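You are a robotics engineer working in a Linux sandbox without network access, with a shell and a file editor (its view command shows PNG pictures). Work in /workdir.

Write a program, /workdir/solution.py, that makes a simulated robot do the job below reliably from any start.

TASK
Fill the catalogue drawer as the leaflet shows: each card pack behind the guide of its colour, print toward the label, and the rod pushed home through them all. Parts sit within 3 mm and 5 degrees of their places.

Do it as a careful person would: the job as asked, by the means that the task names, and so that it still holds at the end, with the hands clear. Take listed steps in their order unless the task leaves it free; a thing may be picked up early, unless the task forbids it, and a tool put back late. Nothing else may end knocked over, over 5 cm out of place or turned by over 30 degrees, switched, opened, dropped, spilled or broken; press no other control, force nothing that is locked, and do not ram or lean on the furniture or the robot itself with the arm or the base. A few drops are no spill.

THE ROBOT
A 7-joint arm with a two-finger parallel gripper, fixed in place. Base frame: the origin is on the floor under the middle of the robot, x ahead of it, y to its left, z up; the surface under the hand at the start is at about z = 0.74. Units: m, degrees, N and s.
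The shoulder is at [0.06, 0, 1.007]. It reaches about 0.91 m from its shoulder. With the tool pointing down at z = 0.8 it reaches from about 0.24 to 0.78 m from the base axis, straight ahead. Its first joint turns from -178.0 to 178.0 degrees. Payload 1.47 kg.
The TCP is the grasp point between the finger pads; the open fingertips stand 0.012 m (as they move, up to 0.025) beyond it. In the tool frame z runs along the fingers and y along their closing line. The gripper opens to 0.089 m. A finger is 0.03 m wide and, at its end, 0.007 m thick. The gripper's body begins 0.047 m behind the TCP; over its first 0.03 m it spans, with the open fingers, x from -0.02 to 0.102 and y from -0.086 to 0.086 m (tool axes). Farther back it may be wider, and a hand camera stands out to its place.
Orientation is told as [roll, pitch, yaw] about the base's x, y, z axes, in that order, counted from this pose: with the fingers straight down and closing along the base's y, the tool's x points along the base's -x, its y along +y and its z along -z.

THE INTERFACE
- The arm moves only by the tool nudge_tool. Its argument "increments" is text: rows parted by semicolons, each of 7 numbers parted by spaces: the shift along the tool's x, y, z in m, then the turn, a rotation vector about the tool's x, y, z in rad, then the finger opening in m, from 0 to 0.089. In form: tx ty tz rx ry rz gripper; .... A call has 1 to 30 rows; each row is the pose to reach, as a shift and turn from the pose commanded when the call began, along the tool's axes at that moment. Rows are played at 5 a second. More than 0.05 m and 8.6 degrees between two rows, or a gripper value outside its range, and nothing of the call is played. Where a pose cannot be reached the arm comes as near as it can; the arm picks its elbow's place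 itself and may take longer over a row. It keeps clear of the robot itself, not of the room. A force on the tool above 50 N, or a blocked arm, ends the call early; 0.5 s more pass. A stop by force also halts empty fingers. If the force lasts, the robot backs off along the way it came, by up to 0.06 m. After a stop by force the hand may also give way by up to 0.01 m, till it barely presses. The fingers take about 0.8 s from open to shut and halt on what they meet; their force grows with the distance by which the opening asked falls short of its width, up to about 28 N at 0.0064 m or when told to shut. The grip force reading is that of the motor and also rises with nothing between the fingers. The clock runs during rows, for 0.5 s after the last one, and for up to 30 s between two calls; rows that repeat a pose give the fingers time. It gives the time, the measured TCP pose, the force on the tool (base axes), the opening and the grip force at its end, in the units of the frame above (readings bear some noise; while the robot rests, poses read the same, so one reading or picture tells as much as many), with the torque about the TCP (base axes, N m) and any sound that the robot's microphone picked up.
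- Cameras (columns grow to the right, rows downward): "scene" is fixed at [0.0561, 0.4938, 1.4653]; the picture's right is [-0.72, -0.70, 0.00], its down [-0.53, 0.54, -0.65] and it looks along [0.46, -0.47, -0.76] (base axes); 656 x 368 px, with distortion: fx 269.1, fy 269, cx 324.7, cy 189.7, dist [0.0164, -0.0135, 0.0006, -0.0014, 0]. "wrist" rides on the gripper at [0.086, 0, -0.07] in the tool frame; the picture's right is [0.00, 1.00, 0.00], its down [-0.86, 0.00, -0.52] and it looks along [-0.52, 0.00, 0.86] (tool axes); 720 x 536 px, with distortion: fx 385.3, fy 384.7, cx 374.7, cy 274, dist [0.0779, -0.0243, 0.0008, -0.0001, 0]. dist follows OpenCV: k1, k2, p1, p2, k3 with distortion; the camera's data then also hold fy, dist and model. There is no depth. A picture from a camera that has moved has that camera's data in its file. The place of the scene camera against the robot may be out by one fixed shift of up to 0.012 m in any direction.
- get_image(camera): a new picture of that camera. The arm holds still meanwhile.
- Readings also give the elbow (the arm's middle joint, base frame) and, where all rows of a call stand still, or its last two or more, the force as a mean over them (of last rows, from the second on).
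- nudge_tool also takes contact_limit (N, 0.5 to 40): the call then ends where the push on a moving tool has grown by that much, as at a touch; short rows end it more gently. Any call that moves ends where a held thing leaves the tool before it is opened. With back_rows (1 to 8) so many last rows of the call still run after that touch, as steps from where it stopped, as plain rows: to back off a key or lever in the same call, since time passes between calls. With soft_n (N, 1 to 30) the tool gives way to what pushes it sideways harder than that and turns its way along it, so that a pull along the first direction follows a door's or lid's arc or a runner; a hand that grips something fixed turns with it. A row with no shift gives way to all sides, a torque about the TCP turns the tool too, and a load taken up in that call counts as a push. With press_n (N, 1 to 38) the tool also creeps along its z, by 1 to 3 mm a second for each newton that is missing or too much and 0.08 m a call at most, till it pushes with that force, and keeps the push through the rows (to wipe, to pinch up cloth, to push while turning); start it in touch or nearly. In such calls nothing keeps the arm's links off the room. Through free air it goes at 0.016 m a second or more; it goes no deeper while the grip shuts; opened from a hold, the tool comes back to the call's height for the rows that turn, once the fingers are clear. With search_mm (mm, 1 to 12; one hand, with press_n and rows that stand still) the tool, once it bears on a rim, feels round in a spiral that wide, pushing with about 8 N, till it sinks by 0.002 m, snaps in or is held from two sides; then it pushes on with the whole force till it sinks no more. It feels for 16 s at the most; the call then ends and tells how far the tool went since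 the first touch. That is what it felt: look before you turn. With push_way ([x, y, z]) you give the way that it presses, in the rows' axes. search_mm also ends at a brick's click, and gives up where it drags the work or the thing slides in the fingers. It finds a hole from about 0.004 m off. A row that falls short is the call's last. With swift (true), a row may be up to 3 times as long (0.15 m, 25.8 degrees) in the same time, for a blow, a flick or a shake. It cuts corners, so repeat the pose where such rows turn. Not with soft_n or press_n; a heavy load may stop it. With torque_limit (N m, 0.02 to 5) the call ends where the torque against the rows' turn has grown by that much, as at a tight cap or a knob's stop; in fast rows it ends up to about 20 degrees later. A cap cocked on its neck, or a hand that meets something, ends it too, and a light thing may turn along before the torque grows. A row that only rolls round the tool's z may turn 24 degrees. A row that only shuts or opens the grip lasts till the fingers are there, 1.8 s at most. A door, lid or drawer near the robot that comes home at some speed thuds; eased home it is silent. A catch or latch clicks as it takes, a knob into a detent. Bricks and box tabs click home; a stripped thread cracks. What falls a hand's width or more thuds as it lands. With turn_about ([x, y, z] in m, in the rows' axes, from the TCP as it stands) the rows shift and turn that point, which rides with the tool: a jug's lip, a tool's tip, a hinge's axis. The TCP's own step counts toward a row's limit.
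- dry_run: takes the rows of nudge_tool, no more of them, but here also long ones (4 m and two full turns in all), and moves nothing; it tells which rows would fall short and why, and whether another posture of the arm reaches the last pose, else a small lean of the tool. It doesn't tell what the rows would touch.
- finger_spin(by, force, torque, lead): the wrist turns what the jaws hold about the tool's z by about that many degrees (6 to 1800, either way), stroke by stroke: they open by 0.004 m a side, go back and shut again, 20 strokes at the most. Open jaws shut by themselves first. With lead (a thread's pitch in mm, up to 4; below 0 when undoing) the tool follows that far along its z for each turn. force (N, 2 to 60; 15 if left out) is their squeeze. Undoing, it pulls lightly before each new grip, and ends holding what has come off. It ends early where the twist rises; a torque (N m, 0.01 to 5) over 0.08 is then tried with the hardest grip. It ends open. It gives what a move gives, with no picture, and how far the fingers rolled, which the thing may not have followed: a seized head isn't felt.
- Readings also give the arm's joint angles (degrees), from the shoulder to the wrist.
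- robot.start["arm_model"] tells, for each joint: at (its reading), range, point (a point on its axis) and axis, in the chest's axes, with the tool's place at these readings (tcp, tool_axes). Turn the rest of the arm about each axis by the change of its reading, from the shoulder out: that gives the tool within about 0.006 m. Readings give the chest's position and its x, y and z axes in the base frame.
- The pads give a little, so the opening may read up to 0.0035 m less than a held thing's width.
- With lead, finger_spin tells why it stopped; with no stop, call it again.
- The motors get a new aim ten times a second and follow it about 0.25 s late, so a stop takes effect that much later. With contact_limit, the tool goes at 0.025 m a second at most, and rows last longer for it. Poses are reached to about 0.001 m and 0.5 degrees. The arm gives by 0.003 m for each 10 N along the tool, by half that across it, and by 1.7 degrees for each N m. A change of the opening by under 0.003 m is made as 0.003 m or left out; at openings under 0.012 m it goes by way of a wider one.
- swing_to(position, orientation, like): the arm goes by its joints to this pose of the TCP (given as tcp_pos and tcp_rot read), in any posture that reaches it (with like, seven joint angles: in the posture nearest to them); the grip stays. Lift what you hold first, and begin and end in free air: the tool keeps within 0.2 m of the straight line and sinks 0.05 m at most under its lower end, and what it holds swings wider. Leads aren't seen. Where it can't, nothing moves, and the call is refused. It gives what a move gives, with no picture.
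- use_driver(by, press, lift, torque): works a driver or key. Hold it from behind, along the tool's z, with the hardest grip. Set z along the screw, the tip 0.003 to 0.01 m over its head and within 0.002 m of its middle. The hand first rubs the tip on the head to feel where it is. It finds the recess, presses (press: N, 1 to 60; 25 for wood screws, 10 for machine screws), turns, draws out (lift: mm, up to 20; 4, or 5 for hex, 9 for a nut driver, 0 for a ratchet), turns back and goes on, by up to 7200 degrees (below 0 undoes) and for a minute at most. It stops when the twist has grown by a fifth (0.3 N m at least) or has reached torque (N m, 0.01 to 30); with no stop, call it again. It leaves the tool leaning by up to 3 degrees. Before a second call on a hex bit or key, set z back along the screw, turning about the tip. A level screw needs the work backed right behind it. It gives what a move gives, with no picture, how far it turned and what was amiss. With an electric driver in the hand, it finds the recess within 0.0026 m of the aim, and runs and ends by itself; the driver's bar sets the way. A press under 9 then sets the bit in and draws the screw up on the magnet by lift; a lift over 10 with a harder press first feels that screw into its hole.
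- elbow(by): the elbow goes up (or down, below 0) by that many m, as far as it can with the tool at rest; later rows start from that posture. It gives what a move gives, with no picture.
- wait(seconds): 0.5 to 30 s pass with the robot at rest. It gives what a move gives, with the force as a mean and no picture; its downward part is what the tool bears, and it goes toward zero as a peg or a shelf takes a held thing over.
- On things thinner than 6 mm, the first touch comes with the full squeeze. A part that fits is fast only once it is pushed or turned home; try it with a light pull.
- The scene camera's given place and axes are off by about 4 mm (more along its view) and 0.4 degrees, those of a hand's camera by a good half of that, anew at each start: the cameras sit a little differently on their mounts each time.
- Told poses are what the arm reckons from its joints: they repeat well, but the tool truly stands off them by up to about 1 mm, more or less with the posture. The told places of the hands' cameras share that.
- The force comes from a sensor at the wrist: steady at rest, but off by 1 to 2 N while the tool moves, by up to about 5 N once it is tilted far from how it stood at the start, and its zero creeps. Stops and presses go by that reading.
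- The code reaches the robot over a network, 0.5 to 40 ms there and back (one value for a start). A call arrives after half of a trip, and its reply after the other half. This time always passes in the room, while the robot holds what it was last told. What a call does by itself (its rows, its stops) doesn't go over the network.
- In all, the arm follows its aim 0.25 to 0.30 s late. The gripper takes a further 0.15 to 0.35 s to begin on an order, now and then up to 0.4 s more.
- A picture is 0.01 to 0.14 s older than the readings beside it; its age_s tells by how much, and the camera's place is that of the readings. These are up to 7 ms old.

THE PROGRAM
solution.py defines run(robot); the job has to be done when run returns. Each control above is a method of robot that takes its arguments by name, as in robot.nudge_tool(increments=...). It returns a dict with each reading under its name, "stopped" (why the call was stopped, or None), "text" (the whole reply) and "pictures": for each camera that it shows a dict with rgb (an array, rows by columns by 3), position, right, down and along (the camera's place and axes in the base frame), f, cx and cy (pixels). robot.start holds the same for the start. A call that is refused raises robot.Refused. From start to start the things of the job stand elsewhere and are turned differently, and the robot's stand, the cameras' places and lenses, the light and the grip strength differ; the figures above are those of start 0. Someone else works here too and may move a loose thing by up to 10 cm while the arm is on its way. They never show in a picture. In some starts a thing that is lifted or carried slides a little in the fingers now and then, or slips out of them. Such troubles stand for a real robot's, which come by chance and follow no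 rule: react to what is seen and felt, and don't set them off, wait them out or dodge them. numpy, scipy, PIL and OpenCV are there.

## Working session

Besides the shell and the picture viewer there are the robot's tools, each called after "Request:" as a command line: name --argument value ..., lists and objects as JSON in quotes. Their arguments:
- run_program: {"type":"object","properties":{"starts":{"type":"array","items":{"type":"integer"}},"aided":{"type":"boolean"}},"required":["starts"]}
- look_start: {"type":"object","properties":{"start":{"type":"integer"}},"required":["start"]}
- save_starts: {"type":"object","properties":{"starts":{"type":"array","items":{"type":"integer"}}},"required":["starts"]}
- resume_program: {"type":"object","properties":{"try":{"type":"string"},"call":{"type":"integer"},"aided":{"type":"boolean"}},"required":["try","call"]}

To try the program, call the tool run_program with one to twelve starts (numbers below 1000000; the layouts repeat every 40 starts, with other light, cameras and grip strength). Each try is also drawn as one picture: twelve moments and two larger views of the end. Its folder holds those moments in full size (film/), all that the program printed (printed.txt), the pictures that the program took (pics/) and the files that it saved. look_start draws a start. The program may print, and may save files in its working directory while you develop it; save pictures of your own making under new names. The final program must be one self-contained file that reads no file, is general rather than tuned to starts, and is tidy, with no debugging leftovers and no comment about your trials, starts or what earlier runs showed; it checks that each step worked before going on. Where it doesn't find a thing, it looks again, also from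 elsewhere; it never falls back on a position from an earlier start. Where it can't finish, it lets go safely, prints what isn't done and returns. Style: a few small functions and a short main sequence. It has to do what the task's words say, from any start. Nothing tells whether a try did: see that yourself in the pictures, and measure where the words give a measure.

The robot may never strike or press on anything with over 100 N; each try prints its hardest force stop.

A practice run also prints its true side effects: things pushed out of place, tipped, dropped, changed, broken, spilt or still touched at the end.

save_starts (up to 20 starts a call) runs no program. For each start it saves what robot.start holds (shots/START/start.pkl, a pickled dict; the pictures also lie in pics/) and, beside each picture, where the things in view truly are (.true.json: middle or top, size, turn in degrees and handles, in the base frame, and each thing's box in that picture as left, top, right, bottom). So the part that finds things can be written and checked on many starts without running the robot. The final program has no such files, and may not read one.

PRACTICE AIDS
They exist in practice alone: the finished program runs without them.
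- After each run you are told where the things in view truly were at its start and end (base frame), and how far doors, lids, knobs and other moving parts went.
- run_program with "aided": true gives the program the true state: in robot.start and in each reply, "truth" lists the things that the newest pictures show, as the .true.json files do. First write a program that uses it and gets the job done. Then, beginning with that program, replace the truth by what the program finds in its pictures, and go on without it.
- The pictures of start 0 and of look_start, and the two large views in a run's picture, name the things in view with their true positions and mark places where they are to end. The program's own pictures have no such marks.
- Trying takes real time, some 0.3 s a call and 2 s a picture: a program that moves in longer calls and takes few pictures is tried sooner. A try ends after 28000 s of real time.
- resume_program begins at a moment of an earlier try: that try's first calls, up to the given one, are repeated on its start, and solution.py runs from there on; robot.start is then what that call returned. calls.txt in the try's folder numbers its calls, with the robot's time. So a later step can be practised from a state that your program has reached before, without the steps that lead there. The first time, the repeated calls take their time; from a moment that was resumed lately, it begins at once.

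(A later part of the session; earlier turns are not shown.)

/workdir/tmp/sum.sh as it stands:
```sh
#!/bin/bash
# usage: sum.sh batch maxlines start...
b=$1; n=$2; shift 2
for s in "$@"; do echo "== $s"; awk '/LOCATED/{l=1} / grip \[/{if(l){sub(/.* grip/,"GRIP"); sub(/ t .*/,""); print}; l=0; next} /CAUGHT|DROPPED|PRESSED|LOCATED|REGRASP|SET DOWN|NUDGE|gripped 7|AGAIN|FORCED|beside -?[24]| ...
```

```bash
cd /workdir/src; cat e_parts.py f_rod.py
```

```text
from d_job import *


# ---------------------------------------------------------------- guides and packs

def place_of(name):
    """Where a part belongs, in the drawer's frame."""
    if name == 'follower':
        return pose(-126.5, 0, 14)
    colour, kind = name.split()
    return pose(SLOTS[list(TABS).index(colour)] - (15.2 if colour == 'white' else 16) * (kind == 'pack'), 0, 14)


def height_for(part):
    """How high the fingertips go with a part: one that lay loose may hang down from them."""
    return SWING if part.carrier is None else CARRY


def top_at(part, y):
    return max([part.size[2]] + [box[5] for box in part.boxes if box[2] < y < box[3]])


def from_above(tool):
    return tool[2, 2] < -0.15


def can_take(arm, desk, part, grip, width):
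    tool = part.pose @ grip
    return from_above(tool) and clear(tool, width + 4, desk.things, part) and \
        all(clear(backed(tool, distance), width + 10, desk.things) for distance in (0, 20, 45)) and \
        arm.reaches(tool, pose(z=TABLE + 70 - lowest(part.boxes, part.pose)) @ backed(tool, 60))


def ranked(options, effort, failures):
    """The options from easy to hard, shuffled a little after each failure so that it isn't just repeated."""
    random = np.random.default_rng(failures)
    return sorted(options, key=lambda option: effort(option) + random.uniform(0, 15 * failures))


def plan_grip(arm, desk, part):
    """The best pose of the tool on a part, and how far above its place the part has to be let go; or None."""
    (thickness, _, top), goal = part.size, desk.drawer.pose @ place_of(part.name)
    turns = {side: max(abs(heading_of(place @ fingertips(0, 0, 0, 90 * side, 0)) - azimuth(place))
                       for place in (part.pose, goal)) for side in (1, -1)}
    options = itertools.product((1, -1), (-50, -40, -30, -20, -15, -10, 0, 10, 15, 20, 30, 40, 50),
                                (0, -3, 3, -20, 20, -38, 38, -44, 44, -50, 50))

    def effort(option):
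        side, lean, y = option
        slant = 1 + (part.pose @ fingertips(0, 0, 0, 90 * side, lean))[2, 2]
        return abs(lean - 4) + abs(y) / 2 + max(turns[side] - 90, 0) / 2 + 100 * slant ** 2

    for depth, (side, lean, y) in itertools.product((36, 27, 19, 11, 2, 7, -6, -11), ranked(options, effort, part.fumbles)):
        grip = fingertips(0, y, top - depth, 90 * side, lean)
        if top - depth > min(top_at(part, y - 15), top_at(part, y + 15)) - 7 or not from_above(part.pose @ grip):
            continue
        lifts = (z for z in range(37) if clear(pose(z=z) @ goal @ grip, thickness + 6, desk.things, part))
        if clear(pose(z=36) @ goal @ grip, thickness + 6, desk.things, part) and \
                can_take(arm, desk, part, grip, thickness) and \
                arm.reaches(goal @ grip, raised(goal @ grip, height_for(part))):
            return grip, next(lifts)
    return None


def see_in_stand(arm, desk, part, grip):
    """Looks at a part from over its grip. Tells whether it stands in its stand."""
    for _ in range(3):
        arm.opening = 89.0
        arm.travel(raised(part.pose @ grip, CARRY))
        view = arm.picture()
        if stands_still(arm, desk, part.carrier, view):
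            quality = fit(part, [view], desk.things, (1.5, 1 * ('guide' not in part.name), 0, 0, 1, 1), (4, 3, 2))
            snap(part.name, arm, desk)  # dbg
            log('   part', round(quality, 2))  # dbg
            part.move_to(pose(*apply(part.pose, (0, 0, 60))[:2], TABLE + 6, yaw=yaw_of(part.pose)))
            return quality > 0.4
    return False


def fetch(arm, part, grip, width):
    """Takes a part and draws it out. Returns False if the hand meets something or doesn't get hold of the part."""
    log(part.name, 'grip', apply(grip, (0, 0, 25)), angles_of(grip), 't', arm.state['time_s'])  # dbg
    tool, opening = part.pose @ grip, width + 10
    arm.opening = opening
    arm.travel(backed(tool, 60), height_for(part))
    arm.move(backed(tool, -2 * (width > 70)), step=5, contact_limit=5)
    held = apart(arm.pose, tool) < 7 and arm.take(part, grip, width)
    if not held:
        part.fumbles += 1
        arm.grip(opening)
    arm.move(backed(arm.aim, 30), step=8)
    return held


def set_down(arm, desk, part, place):
    """Stands the held part at a place in the drawer's frame and draws the hand back."""
    tool = desk.drawer.pose @ place @ inv(part.place)
    arm.travel(arm.lifted(pose(z=35) @ tool, SWING), SWING)
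    arm.move(pose(z=-4) @ tool, step=3, contact_limit=3)
    log('SET DOWN', part.name, (arm.pose - tool)[:3, 3], arm.state['force'])  # dbg
    arm.grip(arm.held + 10)
    part.carrier, part.place = None, desk.drawer.pose @ place
    arm.move(arm.aim @ pose(z=-60), step=10)


def hold_at(desk, part, x=0.0, y=0.0, z=0.0, tilt=0.0):
    """The tool's pose with the held part off its place, its foot at height z and tilted about its leading corner."""
    half, x = part.boxes[0][3], place_of(part.name)[0, 3] + x
    return desk.drawer.pose @ pose(x, y + half, z, -tilt) @ pose(y=-half) @ inv(part.place)


def offset(desk, part):
    """Where a part is, from its place."""
    return inv(desk.drawer.pose @ place_of(part.name)) @ part.pose


def see_hold(desk, part, view):
    """Fits the held part to a picture, and tells whether it fits. Only a pack's top shows how it has slid."""
    held = part.place
    if 'pack' in part.name:
        shifts = [(0, y + 1.2 * roll, 0, roll) for roll in (0, -5, 5, -10, 10) for y in (0, -6, 6)]
        quality = best_fit(part, [view], desk.things, (1, 4, 3, 3, 0, 0.5), shifts, reaches=(12, 8, 4, 3))
        fits = quality > (0.6 if apart(held, part.place) < 2 else 0.7)
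    else:
        fits = fit(part, [view], desk.things, (1.5, 0, 0, 0, 0, 0.4), reaches=(8, 5, 3, 2)) > 0.45
    log('   hand', round(quality, 2) if 'pack' in part.name else fits, (inv(held) @ part.place)[:3, 3], angles_of(inv(held) @ part.place))  # dbg
    if not fits:
        part.place = held
    return fits


def lower_guide(arm, desk, guide, bottom):
    """Sets one corner of the held guide into its groove, feels for the groove's end, and levels the guide."""
    at = functools.partial(hold_at, desk, guide)
    arm.move(at(0, -1.8, 105, 5), step=10)
    for x, touch in ((0, 1.5), (0.45, 2.5), (-0.45, 2.5)):
        if not arm.move(at(2 * x, -1.8, 68, 5), step=5, contact_limit=4):
            return
        if arm.move(at(2 * x, -1.8, 62, 5), at(x, -1.8, 58, 5), step=2, contact_limit=5) and \
                not arm.move(at(x, 4, 58, 5), step=0.8, contact_limit=touch):
            y = apply(offset(desk, guide), (0, 67, 0))[1] - 67
            log('   corner True', x, round(y, 1))  # dbg
            if abs(y) < 3 and arm.move(at(x, y + 1, 55, 4), at(x, y + 0.6, 49), step=2, contact_limit=8):
                arm.move(at(x, y + 0.3, bottom), step=5, contact_limit=8)
                return


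def lower_block(arm, desk, part, bottom):
    """Lowers the follower, or a pack past its guide's label. If it lands on a side, tries a little beside that."""
    at = functools.partial(hold_at, desk, part)
    aside, x = (0, 0, 0.8, -0.8)[part.misses % 4], 2 if part.name == 'follower' else 0.5
    arm.move(at(aside, 0, 112), step=10)
    if arm.move(at(aside, 0, 102), at(1.2, 0, 96), at(1.2, 0, 85), at(x, 0, 69), step=4, contact_limit=5):
        for y in (0, 2, -2, 4, -4):
            if arm.move(at(x, y, 68), at(x, y, 58), at(0, y, bottom), step=4, contact_limit=5):
                log('   beside', y)  # dbg
                return


def put(arm, desk, part, lift):
    """Puts the held part into its place. Returns False if it has slid in the fingers or catches."""
    for _ in range(4):
        arm.travel(raised(hold_at(desk, part), CARRY))
        view = arm.picture()
        snap(part.name, arm, desk)  # dbg
        if stands_still(arm, desk, desk.drawer, view):
            break
    if see_hold(desk, part, view) or 'pack' not in part.name:
        (lower_guide if 'guide' in part.name else lower_block)(arm, desk, part, 14.5 + lift)
    log('   down', offset(desk, part)[:3, 3], angles_of(offset(desk, part)), arm.state['force'])  # dbg
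    if offset(desk, part)[2, 3] > max(lift + 3, 25):
        return False
    arm.grip(part.size[0] + 6)
    part.carrier, part.place = desk.drawer, place_of(part.name)
    arm.move(raised(arm.aim, 125), step=15)
    return True


def put_aside(arm, desk, part):
    """Stands the held part at the drawer's front, where it can be taken anew."""
    def effort(place):
        tool = desk.drawer.pose @ place @ inv(part.place)
        return not arm.reaches(tool, pose(z=50) @ tool), place[0, 0] < 0, -tool[:2, 2] @ tool[:2, 3]

    log('CAUGHT', part.name, offset(desk, part)[2, 3].round(1))  # dbg
    part.misses += 1
    arm.move(raised(arm.aim, 140), step=8)
    set_down(arm, desk, part, min(ASKEW if 'guide' in part.name else (ON_FRONT, ON_FRONT @ pose(yaw=180)), key=effort))


def is_seated(arm, desk, part):
    """Looks at a part from the front, where its height shows."""
    place = place_of(part.name)
    arm.opening = 89.0
    arm.travel(pose(*45 * desk.drawer.pose[:3, 0]) @ raised(arm.aim, CARRY))
    view = arm.picture()
    stands_still(arm, desk, desk.drawer, view)
    quality = fit(part, [view], desk.things, (3, 2, 3, 1, 1, 1))
    snap(part.name, arm, desk)  # dbg
    shift = offset(desk, part)
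    log('   placed', round(quality, 2), shift[:3, 3], angles_of(shift))  # dbg
    seated = quality > 0.5 and apart(place, part.place) < 2.8
    part.place = place @ pose(*shift[:2, 3] * seated * ('guide' not in part.name))
    return seated


def press_down(arm, desk, part):
    """Presses on a part near both its ends with the shut fingers. Tells whether it is at its full depth then."""
    gaps = []
    for y in (-45, 45, -45):
        tools = [part.pose @ fingertips(0, y, top_at(part, y) + 15 * np.sin(np.radians(lean)), heading, lean)
                 for lean in (0, 15, 30) for heading in (90, -90)]
        tool = next((tool for tool in tools if arm.reaches(tool, raised(tool, 150))), None)
        if tool is None:
            return False
        arm.opening = 0
        arm.travel(raised(tool, 150), 150)
        arm.move(pose(z=-3) @ tool, step=3, contact_limit=6)
        gaps.append((arm.pose - tool)[2, 3])
    log('PRESSED', part.name, np.round(gaps, 1))  # dbg
    arm.move(raised(arm.aim, 150), step=15)
    return np.abs(gaps[1:]).max() < 2.5
from e_parts import *


# ---------------------------------------------------------------- the rod

ROLLS = (0, 15, -15, 30, -30)
ON_REST = pose(4, 0, 32)


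def rod_place(depth):
    """The rod's pose in the drawer's frame, with its tip that deep in the hole."""
    return pose(398 - depth, 0, 24)


def rod_grip(roll, lean):
    return pose(roll=roll) @ fingertips(-70, 0, -10, 0, lean)


def rod_push(depth, roll, lean):
    """The tool's pose in the drawer's frame, with the shut fingers at the knob."""
    return rod_place(depth) @ pose(roll=roll) @ fingertips(35.5, 0, -7, 0, np.interp(depth, (130, 240), (lean, -15)))


def plan_rod(arm, desk, yielding=(), give=32):
    """The hand's lean on the rod, and its roll about it to take it and to put it in; None if there is no way.

    The drawer is taken as filled, the stands as empty, and the yielding ones as shifted out of the way."""
    drawer = desk.drawer.pose
    stands = [Thing('stand', stand.boxes + np.array([1, -1, 1, -1, 0, 0]) * give * (stand in yielding), stand.pose)
              for stand in desk.stands]
    if any(thing.meets([(130, 440, -12, 12, 16, 16)], drawer, 9) for thing in (desk.rest, desk.leaflet, *stands)):
        return None
    things = [Thing('drawer', desk.drawer.solid + CONTENTS, drawer), desk.rest, desk.leaflet, *stands]

    def works(*tools):
        return all(clear(tool, 20, things) for tool in tools) and arm.reaches(raised(tools[0], 130), *tools)

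    for lean, roll in itertools.product((0, 20), ROLLS):
        if works(*(drawer @ rod_place(depth) @ rod_grip(roll, lean) for depth in (-25, 70, 150 - lean)),
                 drawer @ rod_push(135 - lean, roll, lean), drawer @ rod_push(272, roll, lean)):
            for first_roll in ROLLS:
                if works(desk.rod.pose @ rod_grip(first_roll, lean)):
                    return lean, first_roll, roll
    return None


def take_rod(arm, rod, grip, opening=20):
    """Takes the rod and lifts it a little. Returns False if the hand doesn't get hold of it."""
    tool = rod.pose @ grip
    arm.opening = opening
    arm.travel(raised(pose(z=35) @ tool, 130), 130)
    arm.move(backed(tool, 35), step=10)
    if arm.move(tool, step=5, contact_limit=5) and arm.take(rod, grip, 4.8):
        arm.move(pose(z=30) @ arm.aim, step=8)
        return True
    rod.fumbles += 1
    arm.grip(opening)
    return False


def insert_rod(arm, desk, lean, turn):
    """Puts the held rod so far in that it carries itself, and lets it go. Returns that depth; 0 if the rod catches."""
    rod = desk.rod

    def at(depth, z=0.0):
        return desk.drawer.pose @ pose(z=z) @ rod_place(depth) @ pose(roll=turn) @ inv(rod.place)

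    arm.travel(at(-25, 110), 130)
    if arm.move(at(-25, 30), step=12) and arm.move(at(-25), at(-8), step=4, contact_limit=4):
        if arm.move(at(20), step=2, contact_limit=4):
            arm.move(at(150 - lean), step=4, contact_limit=6)
    tip = apply(inv(desk.drawer.pose) @ rod.pose, (-272, 0, 0))
    log('   rod in', tip, arm.state['force'], arm.state['ft_torque'])  # dbg
    if 126 - tip[0] < 100:
        arm.move(at(-25), at(-25, 30), step=6)
        return 0
    arm.grip(16)
    rod.hand_over(desk.drawer)
    arm.move(raised(arm.aim, 70), step=10)
    return 126 - tip[0]


def put_back(arm, desk):
    """Lays the held rod on its rest again."""
    tool = desk.rest.pose @ ON_REST @ inv(desk.rod.place)
    arm.travel(pose(z=60) @ tool)
    arm.move(tool, step=3, contact_limit=4)
    log('ROD back', (arm.pose - tool)[2, 3].round(1))  # dbg
    arm.grip(20)
    desk.rod.carrier, desk.rod.place = desk.rest, ON_REST


def push_rod(arm, desk, depth, lean, roll):
    """Pushes on the knob until the rod is home."""
    def at(depth):
        return desk.drawer.pose @ rod_push(depth, roll, lean)

    arm.opening = 0
    arm.move(raised(at(depth - 15), 70), step=20)
    arm.move(at(depth - 15), step=8)
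    arm.move(at(150), at(240), at(266), step=4, contact_limit=8)
    arm.move(at(277), step=1, contact_limit=4)
    depth = 433.5 - apply(inv(desk.drawer.pose) @ arm.pose, (0, 0, 25))[0]
    log('   pushed', round(depth, 1), arm.state['force'])  # dbg
    arm.aim = arm.pose
    arm.move(at(depth - 20), step=8)
    arm.move(raised(arm.aim, 130), step=20)
    if depth < 270:
        raise Failed('the rod is not home')
```

```bash
cd /workdir/src; cat g_room.py m_main.py
```

```text
from f_rod import *


# ---------------------------------------------------------------- making room

def handles(desk, thing):
    """Where the fingers can hold the empty drawer or a filled stand: each what they hold, their opening and pose."""
    if thing is desk.drawer:
        return [(thing, 30, fingertips(22, y, 34, heading, lean))
                for lean in (0, 15, -15) for y in (68.5, -68.5) for heading in (0, 180)]
    return [(part, part.size[0] + 14, part.place @ fingertips(0, 0, 40, heading, lean))
            for lean in (0, 15) for part in thing.load(desk.things) for heading in (90, -90)]


def drag(arm, desk, thing, goal):
    """Brings the drawer or a stand to a place nearby, and looks where it has come to stand."""
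    if not all(stands_still(arm, desk, thing, view) for view in arm.look(apply(thing.pose, (0, 0, 60)))):
        return

    def effort(handle):
        tool = thing.pose @ handle[2]
        return np.hypot(*tool[:2, 3]) + abs(heading_of(tool) - azimuth(tool)) + 3000 * tool[2, 2]

    for held, opening, grip in sorted(handles(desk, thing), key=effort):
        if clear(thing.pose @ grip, opening, desk.things, held) and \
                arm.reaches(*(raised(place @ grip, z) for z in (0, 130) for place in (thing.pose, goal))):
            break
    else:
        raise Failed(f'the {thing.name} cannot be shifted')
    log('drag', thing.name, held.name, (inv(thing.pose) @ goal)[:2, 3], round(yaw_of(inv(thing.pose) @ goal)), angles_of(grip))  # dbg
    lift = pose(z=12 * (held is thing))
    arm.opening = opening
    arm.travel(raised(thing.pose @ grip, 120))
    if arm.move(thing.pose @ grip, step=5, contact_limit=5):
        arm.grip(0)
        with contextlib.suppress(Dropped):
            if arm.held and arm.move(lift @ arm.aim, lift @ goal @ grip, goal @ grip, step=4):
                thing.move_to(goal)
        log('   dragged', arm.state['force'], arm.state['ft_torque'])  # dbg
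        arm.grip(opening)
    arm.move(raised(arm.aim, 120), step=15)
    find_again(arm, desk, thing)


def nearest_place(desk, thing, home, suits):
    """The free place for a thing, nearest to its home, that suits with a little to spare; None if there is none."""
    start = thing.pose
    others = [other for other in (desk.drawer, desk.rest, desk.rod, desk.leaflet, *desk.stands) if other is not thing]
    moves = sorted((move for move in itertools.product(range(-40, 41, 10), range(-40, 41, 10), range(-26, 27, 2))
                    if np.hypot(*move[:2]) < 43), key=lambda move: np.hypot(*move[:2]) + 2 * abs(move[2]))

    def fits(place):
        thing.move_to(place)
        good = not any(other.meets(thing.solid, place, 6) for other in others) and suits()
        thing.move_to(start)
        return good

    return next((home @ pose(x, y, yaw=turn) for x, y, turn in moves
                 if all(fits(home @ pose(x, y + error, yaw=turn)) for error in (3, -3))), None)


def arrange(arm, desk, thing, *wishes):
    """Shifts a thing a little, if need be, so that the first of the wishes holds that can be met."""
    home, slack = thing.pose, np.eye(4)
    for _ in range(5):
        for suits in wishes:
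            if suits():
                return
            goal = nearest_place(desk, thing, home, suits)
            if goal is not None:
                drag(arm, desk, thing, goal @ slack)
                slack = inv(thing.pose) @ goal @ slack if apart(thing.pose, goal @ slack) < 10 else np.eye(4)
                break
        else:
            break
    raise Failed(f'there is no good place for the {thing.name}')


def make_room(arm, desk):
    """Sees to it that all parts and their places are within reach, and that the rod has a free way."""
    def within_reach(places, lean):
        grips = [fingertips(0, -lean * side, 50, 90 * side, lean) for side in (1, -1)]
        return any(arm.reaches(*(raised(place @ grip, CARRY) for place in places)) for grip in grips)

    def drawer_suits(yielding):
        return lambda: plan_rod(arm, desk, yielding) and all(
            within_reach([desk.drawer.pose @ place_of(name)], 10) for name in ('follower', 'red guide'))

    def stand_suits(stand, yielding):
        return lambda: plan_rod(arm, desk, yielding) and all(
            any(within_reach([part.pose, desk.drawer.pose @ place_of(part.name)], lean) for lean in (10, 0, 20, 30))
            for part in stand.load(desk.things))

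    arrange(arm, desk, desk.drawer, drawer_suits(()), drawer_suits(desk.stands))
    for number, stand in enumerate(desk.stands):
        arrange(arm, desk, stand, stand_suits(stand, desk.stands[number + 1:]))


def push_aside(arm, desk):
    """Pushes the emptied stand that is nearest to the rod's way a little farther from it."""
    drawer, corners = desk.drawer.pose, []
    for stand in desk.stands:
        frame = inv(drawer) @ stand.pose
        side = np.sign(frame[1, 3])
        corners += [(side * y, side, x, stand) for x, y, _ in apply(frame, outline(stand.boxes)[0]) if 190 < x < 470]
    if not corners:
        raise Failed('the rod has no free way in')
    distance, side, x, stand = min(corners, key=lambda corner: corner[0])
    start, end = (drawer @ fingertips(x, side * (distance + y), 10, 0, -10) for y in (-22, 3))
    log('PUSH ASIDE', stand.name, distance, x)  # dbg
    if distance > 45 or not clear(start, 0, desk.things):
        raise Failed('the rod has no free way in')
    arm.opening = 0
    arm.travel(raised(start, 60))
    if arm.move(start, step=5, contact_limit=4):
        arm.move(end, step=3, contact_limit=12)
    arm.move(start, raised(start, 130), step=10)
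    find_again(arm, desk, stand)
from h_lost import *


# ---------------------------------------------------------------- the job

def let_go(arm, opening=0):
    """Lowers what the fingers hold until it bears on something, opens them, and lifts the hand clear."""
    with contextlib.suppress(Dropped):
        if arm.held:
            arm.move(pose(z=TABLE + 20 - arm.aim[2, 3]) @ arm.aim, step=5, contact_limit=3)
    arm.grip(min(max(arm.width + 10, opening), 89))
    arm.move(arm.lifted(arm.aim, SWING), step=15)


def covered(place, things, margin=0):
    """Tells whether something lies in or over a part's place."""
    return any(thing.meets([(0, 0, -60, 60, 0.2, 150)], place, margin) for thing in things)


def hems_in(arm, desk, other, part, margin):
    """Tells whether another part stands close to a loose one, and can be taken out of its stand."""
    return other.carrier in desk.stands and other.meets(part.boxes, part.pose, margin) and \
        not covered(other.pose, [part], -3) and plan_grip(arm, desk, other) is not None


def move_in(arm, desk, part, grip, lift):
    """One attempt to bring a part from where it is to its place."""
    height = height_for(part)
    if (part.carrier is None or see_in_stand(arm, desk, part, grip)) and fetch(arm, part, grip, part.size[0]):
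        arm.travel(raised(hold_at(desk, part), height), height)
        if not put(arm, desk, part, lift):
            put_aside(arm, desk, part)


def fill_in(arm, desk, part):
    """Puts a part into the drawer and checks it; after a mishap, looks where it is and goes on from there.

    Returns False if the part has to wait until its neighbours are out of the way."""
    nudged_at = []
    for attempt in range(12):
        if covered(desk.drawer.pose @ place_of(part.name), desk.without(part)):
            break
        if attempt or part.carrier is None:
            locate(arm, desk, part)
        shift = offset(desk, part)
        try:
            if np.linalg.norm(shift[:3, 3]) < 12 and np.trace(shift[:3, :3]) > 2.9:
                part.carrier, part.place = desk.drawer, place_of(part.name)
            elif plan := plan_grip(arm, desk, part):
                move_in(arm, desk, part, *plan)
            elif part.carrier:
                break
            elif not turn_up(arm, desk, part):
                stuck = any(apart(part.pose, place) < 4 for place in nudged_at)
                sure = nudged_at or any(hems_in(arm, desk, other, part, 25) for other in desk.things)
                if stuck or not nudge(arm, desk, part, slides(arm, desk, part, sure)):
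                    break
                nudged_at.append(part.pose)
        except Failed as failure:
            log('FAILED', failure)  # dbg
            if part.carrier is arm:
                part.hand_over(None)
            let_go(arm, part.size[0] + 14)
        if part.carrier is desk.drawer and (is_seated(arm, desk, part) or press_down(arm, desk, part)):
            return True
    log('WAIT', part.name)  # dbg
    return False


def fill_in_next(arm, desk, parts):
    """Puts in the first of the parts, or else another, above all one that is in its way. Returns that part."""
    first, *others = parts
    if fill_in(arm, desk, first):
        return first
    others.sort(key=lambda other: apart(other.pose, first.pose) if hems_in(arm, desk, other, first, 90) else np.inf)
    for part in others[:-1] + [first, first] + others[-1:]:
        if fill_in(arm, desk, part):
            return part
    raise Failed(f'the {first.name} cannot be taken as it lies')


def thread_rod(arm, desk):
    """Puts the rod through the filled drawer. If it catches or falls, begins again from its rest."""
    for _ in range(8):
        try:
            if desk.rod.carrier is None or not see_rod(arm, desk):
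                recover_rod(arm, desk)
                continue
            plan = plan_rod(arm, desk) or plan_rod(arm, desk, desk.stands, give=3)
            log('rod plan', plan)  # dbg
            if plan is None:
                push_aside(arm, desk)
                continue
            lean, first_roll, roll = plan
            if take_rod(arm, desk.rod, rod_grip(first_roll, lean)):
                if depth := insert_rod(arm, desk, lean, roll - first_roll):
                    return push_rod(arm, desk, depth, lean, roll)
                put_back(arm, desk)
        except Failed as failure:
            log('FAILED', failure)  # dbg
            if desk.rod.carrier is desk.drawer:
                raise
            desk.rod.hand_over(None)
            let_go(arm, 20)
    raise Failed('the rod does not go in')


def run(robot):
    arm = Arm(robot)
    to_do = ['follower', *(f'{colour} {kind}' for colour in TABS for kind in ('guide', 'pack'))]
    try:
        desk = find_everything(arm)
        snap('survey', arm, desk)  # dbg
        make_room(arm, desk)
        while to_do:
            to_do.remove(fill_in_next(arm, desk, [desk.part(name) for name in to_do]).name)
        thread_rod(arm, desk)
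        print('The drawer is filled and the rod is home.')
    except (Failed, robot.Refused) as failure:
        print(f'Stopped, as {failure}. Not in place:', ', '.join(to_do + ['rod']))
        snap('failed', arm, desk)  # dbg
        arm.picture(); robot.get_image(camera='scene')  # dbg
    let_go(arm)
```

```bash
cd /workdir/src; cat h_lost.py
```

```text
from g_room import *

# ---------------------------------------------------------------- parts that have fallen or slid

RAYS = lattice(np.arange(-200, 200) / 200, np.arange(-150, 150) / 200, 1)[:, :, 0]


def evidence(view, part, things):
    """For each of the rays: how far it runs free, and whether it meets the part's colour (1), another (-1), or
    one that a known thing explains (0)."""
    rays, frames = RAYS[::2, ::2], [inv(thing.pose) @ view.pose for thing in things]
    depths = [(TABLE - view.pose[2, 3]) / np.minimum(rays @ view.pose[2, :3], -0.01)] + \
        [ranges(thing.solid, frame[:3, 3], rays @ frame[:3, :3].T) for thing, frame in zip(things, frames)]
    depth, owner = (np.kron(nearest(depths, 0), np.ones((2, 2))) for nearest in (np.min, np.argmin))
    cast = np.mean([thing.colour / PACKS[thing.name] for thing in things if thing.name in PACKS], 0)
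    pixels, own = view.pixels(RAYS), np.log(np.add(IN_THE_OPEN[part.name], 5))
    shade, free = np.log(view.sample(pixels) / cast + 5), view.sample(pixels, view.free) > 0
    light, tint = shade.mean(2), own - own.mean()
    error = shade - np.clip(shade @ tint / (tint @ tint), 0.9, 1.6)[..., None] * tint
    match = np.exp(-error.var(2) / 0.03 ** 2 / 2)
    dark = np.full(free.shape, own.mean() - 0.4 - 3 * np.linalg.norm(tint))
    for region in (free & (owner == number) for number in np.unique(owner[free])):
        if np.percentile(match[region], 30) > 0.4:
            dark[region] = np.percentile(light[region], 60) + 0.05
    return depth, free * (match * (1 + np.clip((light - dark) / 0.12, 0, 1)) - 1 - 0.1 * ('pack' in part.name))


def sights_of(part, views, things):
    return [(view, evidence(view, part, [thing for thing in things if thing is not part])) for view in views]


def votes(sight, points):
    """What the evidence of one view says about points in the camera's frame."""
    cells = np.clip(200 * points[..., :2] / points[..., 2:] + (200.5, 150.5), 0, (399, 299)).astype(int)
    depth, vote = (image[cells[..., 0], cells[..., 1]] for image in sight)
    return vote * (points[..., 2] < depth + 3)


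def mean_votes(sights, points):
    return np.mean([votes(sight, apply(inv(view.pose), points)) for view, sight in sights], 0)


def coverage(size, view, sight, turns, places):
    """How much of the part's colour a box covers in a view, for many turns and places of its middle."""
    steps = [(np.arange(count) + 0.5) * side / count - side / 2 for side, count in zip(size, size // 12 + 1)]
    axes, middles, total = view.pose[:3, :3].T @ turns.as_matrix(), apply(inv(view.pose), places), 0
    for axis in range(3):
        face, facing = cloud(*(0 if i == axis else steps[i] for i in range(3))), (axes[..., axis] * middles).sum(1)
        centres = middles - axes[..., axis] * np.sign(facing)[:, None] * size[axis] / 2
        total += votes(sight, face @ axes.transpose(0, 2, 1) + centres[:, None]).mean(1) * np.abs(facing) / size[axis]
    return total * size[0] * 300 ** 2 / middles[:, 2] ** 3 * (middles[:, 2] > 120)


def spread_out(points, turns, places):
    return points @ turns.as_matrix().swapaxes(-1, -2) + places[..., None, :]


def sunk(part, things, turns, places):
    """The share of a part that would lie inside the table, the drawer or a pack, for turns and places of its middle."""
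    points = spread_out(cloud(0, (-0.46, -0.15, 0.15, 0.46), (-0.46, 0, 0.46)) * part.size, turns, places)
    within = [inside(np.add(thing.boxes[:5], 3 * (2.5, -2.5)), apply(inv(thing.pose), points))
              for thing in things if thing is not part and thing.name in ('drawer', *PACKS)]
    return np.any([points[..., 2] < TABLE - 3, *within], 0).mean(-1)


def likely_poses(part, views, things, point):
    """The poses of a part's middle near a point that cover its colour best, found by a swarm of guesses."""
    sights, random = sights_of(part, views, things), np.random.default_rng(0)
    places = (*point[:2], TABLE) + random.uniform((-220, -220, 0), (220, 220, 170), (250000, 3))
    weights = np.maximum(mean_votes(sights, places), 0.02) ** 3
    places, turns = random.choice(places, 3000, p=weights / weights.sum()), Rotation.random(3000, random)
    scores = np.full(3000, -np.inf)
    for spread, count in zip(np.geomspace(25, 0.7, 200), np.geomspace(3000, 30, 200).astype(int)):
        noise = random.normal(size=(len(scores), 6)) * (random.random((len(scores), 6)) < 0.6)
        noise *= spread * np.exp(random.uniform(-1.5, 0.3, (len(scores), 1)))
        trial = turns * Rotation.from_rotvec(1.5 * noise[:, 3:], degrees=True), places + turns.apply(noise[:, :3])
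        gained = np.mean([coverage(part.size, *sight, *trial) for sight in sights], 0)
        gained -= 0.3 * sunk(part, things, *trial) + abs(trial[1][:, 2] - TABLE) / 1500 * ('pack' in part.name)
        keep = np.argsort(-np.maximum(scores, gained))[:count]
        keep += len(scores) * (gained > scores)[keep]
        turns, places = Rotation.concatenate([turns, trial[0]])[keep], np.vstack([places, trial[1]])[keep]
        scores = np.r_[scores, gained][keep]
    return list(map(placed, places[::8], turns[::8])), scores[0]


def marks_agree(part, views, things):
    """How well the views show the part's hole, and its title or tab, where they should be."""
    found = []
    for view, side in itertools.product(views, (1, -1)):
        points = apply(part.pose, cloud(side * (part.size[0] / 2 + 0.2), (-9, -1.2, 1.2, 9), 10))
        if view.sees(points, things).all():
            left, *middle, right = view.sample(view.project(points))
            found.append(min(np.linalg.norm(middle - (left + right) / 2, axis=1).min() / 0.1, 2) - 1)
        if 'pack' in part.name:
            found += [side * np.sign(contrast - 0.04) for contrast in print_contrast(part, side, [view], things)]
    return np.sum(found) / (len(found) + 1) + (2 * tab_shows(part, 0, views, things) if 'guide' in part.name else 0)


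def fit_loose(part, views, desk, point):
    """Finds a part that may lie any way. Its marks and its last pose tell apart the half turns that look alike."""
    before, middle, body = part.pose, pose(z=part.size[2] / 2), Thing('body', part.boxes[:1], pose())
    guesses, cover = likely_poses(part, views, desk.things, point)

    def best_of(guesses):
        fits = []
        for guess in guesses:
            body.place = guess @ inv(middle)
            quality = fit(body, views, desk.without(part) + [body], (6, 6, 6, 5, 5, 5), (10, 6, 4, 3, 2))
            place = body.place @ middle
            fits.append((quality * 0.1 ** sunk(part, desk.things, turn_of(place), place[:3, 3]), place))
        return max(fits, key=lambda result: result[0])

    def agreement(place):
        part.move_to(place)
        return marks_agree(part, views, desk.things) + np.trace(before[:3, :3].T @ place[:3, :3]) / 4

    _, best = best_of(guesses + [before @ middle])
    quality, best = best_of(best @ pose(*step) for step in np.vstack([np.zeros(6), 8 * np.eye(6), -8 * np.eye(6)]))
    quality, in_place = quality * (cover > 0.02), best_of([desk.drawer.pose @ place_of(part.name) @ middle])
    if in_place[0] > max(quality + 0.2, 0.78):
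        quality, best = in_place
    if abs(best[2, 0]) > 0.998 and abs(best[2, 3] - TABLE - part.size[0] / 2) < 2.5:
        best = pose(*best[:2, 3], TABLE + part.size[0] / 2, 0, 90, yaw_of(best @ pose(yaw=90)) - 90)
    half_turns = pose(), pose(roll=180), pose(pitch=180), pose(yaw=180)
    part.move_to(max((best @ turn @ inv(middle) for turn in half_turns), key=agreement))
    log('LOCATED', part.name, round(quality, 2), round(cover, 2), part.pose[:3, 3], angles_of(part.pose))  # dbg
    return quality


def rod_shows(sights, turns, places):
    """The share of the rod's knob and shaft that the views show, for many turns and places."""
    points = np.vstack([cloud((2, 10, 18), (-5, 5), (-5, 5)), cloud(range(-260, 0, 16), (-1.2, 1.2), (-1.2, 1.2))])
    return (1 + mean_votes(sights, spread_out(points, turns, places)).mean(1)) / 2


def fit_loose_rod(rod, views, desk, point):
    """Tries pairs of points that have the rod's colour in all views, one for its knob and one on its shaft."""
    sights, level = sights_of(rod, views, desk.things), range(-240, 240, 3)
    places = (*point[:2], TABLE) + cloud(level, level, range(2, 130, 3))
    weights = np.maximum(mean_votes(sights, places), 0.02) ** 4
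    knobs, others = np.random.default_rng(0).choice(places, (2, 20000), p=weights / weights.sum())
    x, y, z = (knobs - others).T
    turns = Rotation.from_euler('yz', np.column_stack([np.arctan2(-z, np.hypot(x, y)), np.arctan2(y, x)]))
    places = knobs - turns.apply((10, 0, 0))
    shares = rod_shows(sights, turns, places) * ((places - turns.apply((272, 0, 0)))[:, 2] > TABLE)
    best = (shares > shares.max() - 0.03) & ((turns * turns[shares.argmax()].inv()).magnitude() < 0.1)
    rod.move_to(placed(places[best].mean(0), turns[best].mean()))
    log('LOCATED rod', round(shares.max(), 2), 0, rod.pose[:3, 3], angles_of(rod.pose))  # dbg
    return shares.max()


def fit_neighbours(desk, part, views):
    """Finds anew the things round a loose part, as they may have been pushed."""
    for thing in (desk.drawer, desk.rest, *desk.stands):
        if thing.meets(part.boxes, part.pose, 60):
            before = thing.pose
            fits = [(0.5, before), (best_fit(thing, views, desk.things) + 0.03, thing.pose),
                    (search_near(thing, views, desk.things, before), thing.pose)]
            thing.move_to(max(fits, key=lambda result: result[0])[1])
            if apart(before, thing.pose) > 2.5: log('AGAIN near', thing.name, (inv(before) @ thing.pose)[:2, 3])  # dbg


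def locate(arm, desk, part):
    """Looks for a part from four sides, round where it was last and then round where it seems to be."""
    part.hand_over(None)
    last, point = part.pose, np.r_[part.middle[:2], TABLE + 50]
    fit_part = fit_loose_rod if part is desk.rod else fit_loose
    for turn in (90, 70, 110, 50):
        sides = ((-turn, 30), (0, 30), (0, -20), (turn, 30))
        views = [view for heading, slant in sides
                 for view in arm.look(point, azimuth(pose(*point)) + heading, 340, slant)]
        part.move_to(last)
        quality = fit_part(part, views, desk, point) if len(views) > 1 else 0
        if quality > 0.4:
            fit_neighbours(desk, part, views)
        snap('located', arm, desk)  # dbg
        if quality > (0.55 if np.linalg.norm((part.middle - point)[:2]) < 80 else 0.85):
            return
        point = part.middle if quality > 0.3 else point
    raise Failed(f'the {part.name} has fallen and was not found again')


def loose_grips(part):
    """Grips on a part from all sides, on its faces and on its long edges: each with its width and how poor it is."""
    thickness, _, top = part.size
    for side, y in itertools.product((90, -90), (0, -25, 25, -48, 48) + (-66, 66) * ('guide' in part.name)):
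        for z, lean in itertools.product((17, top / 2, top - 17, top_at(part, y) - 3), range(-180, 180, 15)):
            yield fingertips(0, y, z, side, lean) @ pose(z=10), thickness, abs(y) / 2 + max(z - 58, 0)
        if any(tab[2] - 18 < y < tab[3] + 18 for tab in part.boxes[1:]):
            continue
        for face, lean, sink in itertools.product((90, -90), range(-45, 46, 15), (14, 10, 6, 3, 2, 1)):
            tips = fingertips(0, y, 15 * abs(np.sin(np.radians(lean))) - sink, side, lean) @ pose(z=shortening(top))
            yield pose(z=top / 2, pitch=face) @ tips, top, abs(y) / 2 + 40 - 2 * sink


@contextlib.contextmanager
def supposing(part, place):
    """Takes a part to be at a place, for planning."""
    before = part.place
    part.move_to(place)
    yield
    part.place = before


def stances(desk, part):
    """The free ways in which a part can stand or lie at the drawer's front, each with how poor it is."""
    thickness, length, top = part.size
    on_end = [pose(z=length / 2, roll=turn) @ pose(z=-top / 2) for turn in (90, -90)]
    flat = [pose(z=thickness / 2, pitch=turn) @ pose(z=-top / 2) for turn in (90, -90)]
    places = [(ON_FRONT @ pose(yaw=yaw) @ way, min(yaw % 180, -yaw % 180) / 4) for yaw in range(0, 360, 45)
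              for way in (flat if 'guide' in part.name else flat + on_end + [pose()])]
    if 'guide' in part.name:
        places += [(base @ pose(yaw=yaw) @ way, 40 * rank)
                   for rank, base in enumerate(AGAINST_FRONT) for yaw in (0, 180) for way in on_end]
    return [(place, poor) for place, poor in places if not any(
        other.meets(part.boxes, desk.drawer.pose @ place, 0.5) for other in desk.drawer.load(desk.things))]


def good_stances(arm, desk, part):
    """The stances from which a part can be put in."""
    def serves(stance):
        with supposing(part, desk.drawer.pose @ stance[0]):
            return plan_grip(arm, desk, part)

    return list(filter(serves, stances(desk, part)))


def transfers(arm, desk, part, ways):
    """The ways to bring a part to one of the stances, best first: each a grip, its width and the stance."""
    def effort(option):
        (grip, _, poor_grip), (place, poor_stance) = option
        return poor_grip + poor_stance + sum(60 * tool[2, 2] + max(abs(heading_of(tool) - azimuth(tool)) - 90, 0) / 4
                                             for tool in (part.pose @ grip, desk.drawer.pose @ place @ grip))

    grips, served = [grip for grip in loose_grips(part) if can_take(arm, desk, part, *grip[:2])], set()
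    for (grip, width, _), (place, _) in ranked(itertools.product(grips, ways), effort, part.fumbles):
        tool = desk.drawer.pose @ place @ grip
        if id(place) not in served and from_above(tool) and clear(tool, width + 10, desk.without(part)) and \
                arm.reaches(tool, raised(tool, SWING)):
            served.add(id(place))
            yield grip, width, place


def plan_turn(arm, desk, part, good):
    """The transfer of a part that lies awkwardly to a good stance, or else to one that leads to such; or None."""
    def leads_on(transfer):
        with supposing(part, desk.drawer.pose @ transfer[2]):
            return any(transfers(arm, desk, part, good))

    detours = filter(leads_on, transfers(arm, desk, part, stances(desk, part)))
    return next(itertools.chain(transfers(arm, desk, part, good), detours), None)


def turn_up(arm, desk, part):
    """Takes a part that can't be put in as it lies, and stands it at the drawer's front. False if there is no way."""
    for view in arm.look(apply(desk.drawer.pose, (60, 0, 60))):
        stands_still(arm, desk, desk.drawer, view)
    plan = plan_turn(arm, desk, part, good_stances(arm, desk, part))
    if plan:
        grip, width, place = plan
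        log('REGRASP', width, angles_of(part.pose @ grip), angles_of(place))  # dbg
        if fetch(arm, part, grip, width):
            set_down(arm, desk, part, place)
    return plan is not None


def slides(arm, desk, part, sure):
    """The free, level shifts after which a part can be taken; then, unless they have to be sure, all others."""
    def meetings(shift, margin):
        return sum(thing.meets(part.boxes, pose(*step[:2], 14) @ lies, margin)
                   for thing in close for step in np.linspace(shift / 12, shift, 12)) / 3

    def helps(shift):
        with supposing(part, pose(*shift) @ lies):
            return plan_turn(arm, desk, part, good)

    lies, good = part.pose, good_stances(arm, desk, part)
    close = [thing for thing in desk.without(part) if thing.meets(part.boxes, lies, 160)]
    shifts = (apply(pose(yaw=yaw_of(lies @ pose(yaw=90)) + turn), (distance, 0, 0))
              for distance in (45, 90, 140) for turn in range(0, 360, 30))
    limit = min(desk.depth_on_table(part.middle), 10)
    shifts = ranked([shift for shift in shifts if desk.depth_on_table(part.middle + shift) > limit],
                    lambda shift: 10 * meetings(shift, -2) + meetings(shift, 15), part.nudges)
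    yield from (shift for shift in shifts if not meetings(shift, -2) and helps(0.85 * shift) and helps(shift))
    yield from () if sure else shifts


def nudge(arm, desk, part, shifts):
    """Draws a part by one of the shifts, with the shut fingertips on its upper face. False if there is no way."""
    upper = np.argmax(np.abs(part.pose[2, :3]))
    face = np.eye(3)[upper] * np.sign(part.pose[2, upper]) * part.size / 2
    point = apply(part.pose, face + (0, 0, part.size[2] / 2))
    tools = [fingertips(*point + (0, 0, 8), azimuth(part.pose) + turn, lean)
             for lean in (0, 12) for turn in sorted(range(-135, 136, 15), key=abs)]
    for shift, tool in ((shift, tool) for shift in shifts for tool in tools):
        path = [pose(*share * shift) @ tool for share in (0, 0.5, 1)]
        if all(clear(place, 0, desk.without(part)) and arm.reaches(place, raised(place, 160)) for place in path):
            log('NUDGE', part.name, point, shift, angles_of(tool))  # dbg
            arm.opening, part.nudges = 0, part.nudges + 1
            arm.travel(pose(z=20) @ tool)
            if not arm.move(pose(z=-20) @ tool, step=3, contact_limit=2):
                arm.move(pose(*shift) @ arm.aim, step=2, press_n=5, push_way=(-tool[2, :3]).tolist())
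                log('   nudged', (arm.pose - path[2])[:3, 3], arm.state['force'], arm.state['text'].splitlines()[-1])  # dbg
            arm.aim = arm.pose
            arm.move(pose(z=40) @ arm.aim, step=10)
            return True
    return False


def see_rod(arm, desk):
    """Looks at the drawer's front, and then at the rod. Tells whether it lies on its rest."""
    rod, drawer = desk.rod, desk.drawer
    for _ in range(3):
        for view in arm.look(apply(drawer.pose, (90, 0, 60)), heading_of(drawer.pose @ rod_grip(0, 0)), 260, slant=20):
            stands_still(arm, desk, drawer, view)
        snap('front', arm, desk)  # dbg
        for view in arm.look(apply(rod.pose, (-100, 0, 0)), heading_of(rod.pose @ rod_grip(0, 0)), distance=260):
            if stands_still(arm, desk, desk.rest, view):
                place, shifts = desk.rest.pose @ ON_REST, cloud(range(-14, 40), 0, 0)
                shares = rod_shows(sights_of(rod, [view], desk.things), turn_of(place), apply(place, shifts))
                rod.place, quality = ON_REST @ pose(*shifts[shares.argmax()]), shares.max()
                fit(rod, [view], desk.things, (0, 1, 0, 0, 0, 0.5))
                log('rod seen', round(quality, 2), rod.place[:3, 3], 't', arm.state['time_s'])  # dbg
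                snap('rod', arm, desk)  # dbg
                return quality > 0.6
    return False


def recover_rod(arm, desk):
    """One attempt to bring the rod from where it has fallen back to its rest."""
    def effort(option):
        x, depth, roll, heading, lean, opening = option
        return abs(x + 90) / 3 - 3 * depth + abs(roll) + abs(lean) + heading / 10 - 3 * opening

    rod = desk.rod
    locate(arm, desk, rod)
    options = itertools.product(range(-30, -200, -20), (10, 6, 4, 2), ROLLS, (0, 180), (0, 15, -15), (20, 11))
    for x, depth, roll, heading, lean, opening in ranked(options, effort, rod.fumbles):
        grip = pose(roll=roll) @ fingertips(x, 0, -depth, heading, lean)
        if all(clear(tool, opening, desk.without(rod)) and arm.reaches(tool, raised(tool, 160))
               for tool in (rod.pose @ grip, backed(rod.pose @ grip, 35), desk.rest.pose @ ON_REST @ grip)):
            log('ROD grip', x, depth, roll, heading, lean, opening)  # dbg
            if take_rod(arm, rod, grip, opening):
                put_back(arm, desk)
            return
    raise Failed('the rod cannot be taken as it lies')
```

```bash
cd /workdir; tmp/sum.sh 045 40 242 243 | grep -v "^FORCED\|^PRESSED\|^$" | cut -c1-400; ls runs | tail -20
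```

```text
== 242
DROPPED [661 102 949] 199
FAILED a part slipped out of the fingers | LOC 0.3 0.19 [660 99 867] [-1 -3 -123] | LOC 0.39 0.1 [660 100 878] [0.7 -0 -123] | LOC 0.4 0.09 [669 104 877] [1 10 -123] | LOC 0.42 0.09 [666 96 876] [8 -1 -124]
== 243
DROPPED [588 -146 949] 155
FAILED a part slipped out of the fingers | LOC 0.69 0.18 [585 -269 770] [0.8 -7 -118] | LOC 0.8 0.13 [585 -269 767] [0.2 -7 -118] | GRIP [0. -50 48] [180 -40 90]
DROPPED stopped in row 6: [533 -171 1004.] 226
FAILED a part slipped out of the fingers | LOC 0.83 0.21 [529 -238 761] [18 -8 -126] | GRIP [0. 0. 39] [180 0. 90]
CAUGHT white guide 51 | down 22 | LOC 0.77 0.26 [682 -115 785] [28 16 -67] | GRIP [0. 44 48] [180 0. 90]
DROPPED [548 -322 949] 424
FAILED a part slipped out of the fingers | LOC 0.83 0.18 [523 -465 766] [0.3 -52 -124] | LOC 0.82 0.23 [523 -465 767] [0.5 -52 -124]
WAIT purple guide | GRIP [0. 0. 39] [180 0. 90] | LOC 0.83 0.4 [524 -463 767] [0.2 -51 -121]
NUDGE purple guide [538 -439 792] [-23 -38 0.] [180 0. -41] | LOC 0.83 0.4 [523 -463 767] [0.2 -51 -122]
WAIT purple guide | GRIP [0. 0. 48] [180 0. 90] | LOC 0.81 0.4 [523 -463 767] [0.3 -51 -122]
NUDGE purple guide [538 -439 791] [-24 -38 0.] [180 0. -41] | LOC 0.85 0.4 [522 -463 767] [0.1 -51 -123]
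WAIT purple guide | GRIP [0. 3 48] [180 -15 90] | LOC 0.82 0.4 [522 -463 767] [0.4 -51 -123]
NUDGE purple guide [538 -439 791] [-44 2 0.] [180 0. -41] | LOC 0.82 0.39 [521 -463 767] [0.1 -51 -123]
WAIT purple guide | GRIP [0. 0. 39] [180 0. 90] | LOC 0.81 0.4 [521 -463 767] [0.5 -52 -124]
NUDGE purple guide [537 -439 791] [-2 -44 0.] [180 0. -41] | LOC 0.8 0.39 [521 -463 767] [0.3 -51 -123]
WAIT purple guide | GRIP [0. -44 48] [180 0. 90] | LOC 0.78 0.4 [521 -463 767] [0.4 -51 -123]
NUDGE purple guide [537 -439 791] [-44 2 0.] [180 0. -41] | LOC 0.84 0.4 [519 -463 767] [-0 -52 -124]
WAIT purple guide | GRIP [0. -38 73] [180 0. 90] | LOC 0.85 0.41 [503 -482 766] [-94 -89 -36]
NUDGE purple guide [527 -454 767] [-44 8 0.] [180 0. -43] | LOC 0.9 0.39 [466 -476 767] [-76 -89 -54] | REGRASP 75 [-180 -44 -40] [-90 -12 180] | GRIP [-8 -60 37] [-90 0. 45] |  gripped 76 18 [0.6, -0, -0] | down -0 | LOC 0.73 0.11 [699 -114 820] [-90 -13 110] | GRIP [0. -44 48] [180 -20 90] |  corner True -05 1
CAUGHT purple guide 47 | down 86 | LOC 0.0 0.02 [669 -122 737] [-2 11 -61] | LOC 0.0 0.01 [655 -119 758] [1 35 -68] | LOC 0.47 0.03 [662 -122 737] [-0 13 -71] | LOC 0.43 0.05 [664 -114 735] [8 17 -66]
042_start96
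043_start96
044_start240
044_start241
044_start242
044_start243
044_start244
044_start245
044_start246
044_start247
044_start248
044_start249
044_start250
044_start251
045_start242
045_start243
045_start244
045_start247
045_start248
045_start251
```

```bash
cd /workdir; cat tmp/lv.py tmp/ev.py tmp/snapio.py; cat tmp/stress.py tmp/cfg.py tmp/x7.py; ls runs/045_start242 runs/045_start242/film
```

```text
# usage: lv.py run k  -> the 4 views of the k-th 'located' snap (negative from the end) with overlay of loose parts
from dbg import *
from d_job import Desk
run=sys.argv[1]; P=pics(run); S=pickle.load(open(f'/workdir/runs/{run}/snaps.pkl','rb'))
i=[n for n,s in enumerate(S) if s[0]=='located'][int(sys.argv[2])]
desk,tag,count,mount,tool,width=load_desk(run,i,Desk)
loose=[t for t in desk.things if t.carrier is None and (t.name.split()[-1] in('guide','pack','follower','rod'))]
ims=[draw(View(P[c],mount,width),desk.things,loose,s=1,mask=False) for c in range(count-3,count+1)]
cv2.imwrite('/workdir/tmp/a.png',np.vstack([np.hstack(ims[:2]),np.hstack(ims[2:])]))
from snapio import *
rows=[]
for arg in sys.argv[1:]:
    run,k=arg.split(':'); desk,part,views=list(located(run))[int(k)]()
    rows.append(np.hstack([cv2.resize(draw(v,desk.things,[part],s=1,mask=False),(360,268),interpolation=cv2.INTER_AREA) for v in views]))
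    rows.append(np.hstack([cv2.resize(np.dstack([np.uint8(np.clip((vote.T+1)*127,0,255))]*3),(360,268))[:190] for v,(d,vote) in sights_of(part,views,desk.things)]))
cv2.imwrite('a.png',np.vstack(rows))
from dbg import *
from m_main import *
import a_core,b_find,c_arm,d_job,e_parts,f_rod,g_room,h_lost,m_main,time,glob
def quiet():
    for m in (a_core,b_find,c_arm,d_job,e_parts,f_rod,g_room,h_lost,m_main): m.log=lambda *a: None
def located(run):
    P=pics(run); S=pickle.load(open(f'/workdir/runs/{run}/snaps.pkl','rb')); C=pickle.load(open(f'/workdir/runs/{run}/colours.pkl','rb'))
    names=[' '.join(l.split()[1:3]) if l.split()[2] in('guide','pack') else l.split()[1] for l in open(f'/workdir/runs/{run}/log.txt') if l.startswith('LOCATED')]
    for k,i in enumerate(n for n,s in enumerate(S) if s[0]=='located'):
        def get(i=i,k=k):
            desk,tag,count,mount,tool,width=load_desk(run,i,Desk)
            for t in desk.things: t.colour=C.get(t.name)
            V=[View(P[c],mount,width) for c in range(count-3,count+1)]; at=lambda v:v.told[:3,3]+v.told[:3,2]*340
            return desk,desk.part(names[k]),[v for v in V if np.linalg.norm(at(v)-at(V[-1]))<25]
        yield get
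class R: pass
def arm_of(run):
    r=R(); r.start=pickle.load(open(f'/workdir/shots/{int(run[9:])%40}/start.pkl','rb')); return Arm(r)
class Slippery:
    """Practice only: opens the fingers in the middle of a carry."""
    def __init__(self, robot, seed):
        self.robot, self.rng, self.left, self.width = robot, np.random.default_rng(seed), None, 0.089
    def __getattr__(self, name):
        return getattr(self.robot, name)
    def nudge_tool(self, increments, **options):
        rows = [r.split() for r in increments.split(';')]
        moving = any(abs(float(v)) > 1e-4 for v in rows[-1][:3])
        if self.left is not None and float(rows[0][6]) == 0 and self.width > 0.001 and moving:
            if self.left < len(rows) or options:
                k = 0 if options else self.left
                self.left = None
                rows = (rows + [rows[-1]] * 3)[:k + 4]
                rows = [r[:6] + ['%.4f' % (self.width + 0.01) if i >= k else '0'] for i, r in enumerate(rows)]
                self.robot.nudge_tool(increments=';'.join(' '.join(r) for r in rows))
                state = self.robot.nudge_tool(increments='0 0 0 0 0 0 0;0 0 0 0 0 0 0')
                state['stopped'] = 'forced release'; self.width = state['width']
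                return state
            self.left -= len(rows)
        state = self.robot.nudge_tool(increments=increments, **options)
        self.width = state['width']
        return state
SEED, ROWS = 5, (2, 18)
CHANCE = lambda n: 0.35 if 'guide' in n else 0.08
real_run = run
def run(robot):
    robot = Slippery(robot, int(robot.start['tcp_pos'][0] * 1e4) + SEED)
    rng = robot.rng
    real = globals()['fetch']
    def forced(arm, part, grip, width):
        held = real(arm, part, grip, width)
        if held and part.name in todo:
            todo.remove(part.name); robot.left = int(rng.integers(*ROWS)); log('FORCED', part.name, robot.left)
        return held
    globals()['fetch'] = forced
    names = ['follower'] + [f'{colour} {kind}' for colour in TABS for kind in ('guide', 'pack')]
    todo = [n for n in names if rng.random() < CHANCE(n)]
    real_run(robot)
runs/045_start242:
calls.txt
colours.pkl
film
film.png
log.txt
pics
printed.txt
snaps.pkl
solution.py

runs/045_start242/film:
00_0s.png
01_18s.png
02_37s.png
03_65s.png
04_83s.png
05_100s.png
06_126s.png
07_150s.png
08_180s.png
09_213s.png
10_271s.png
11_300s.png
```

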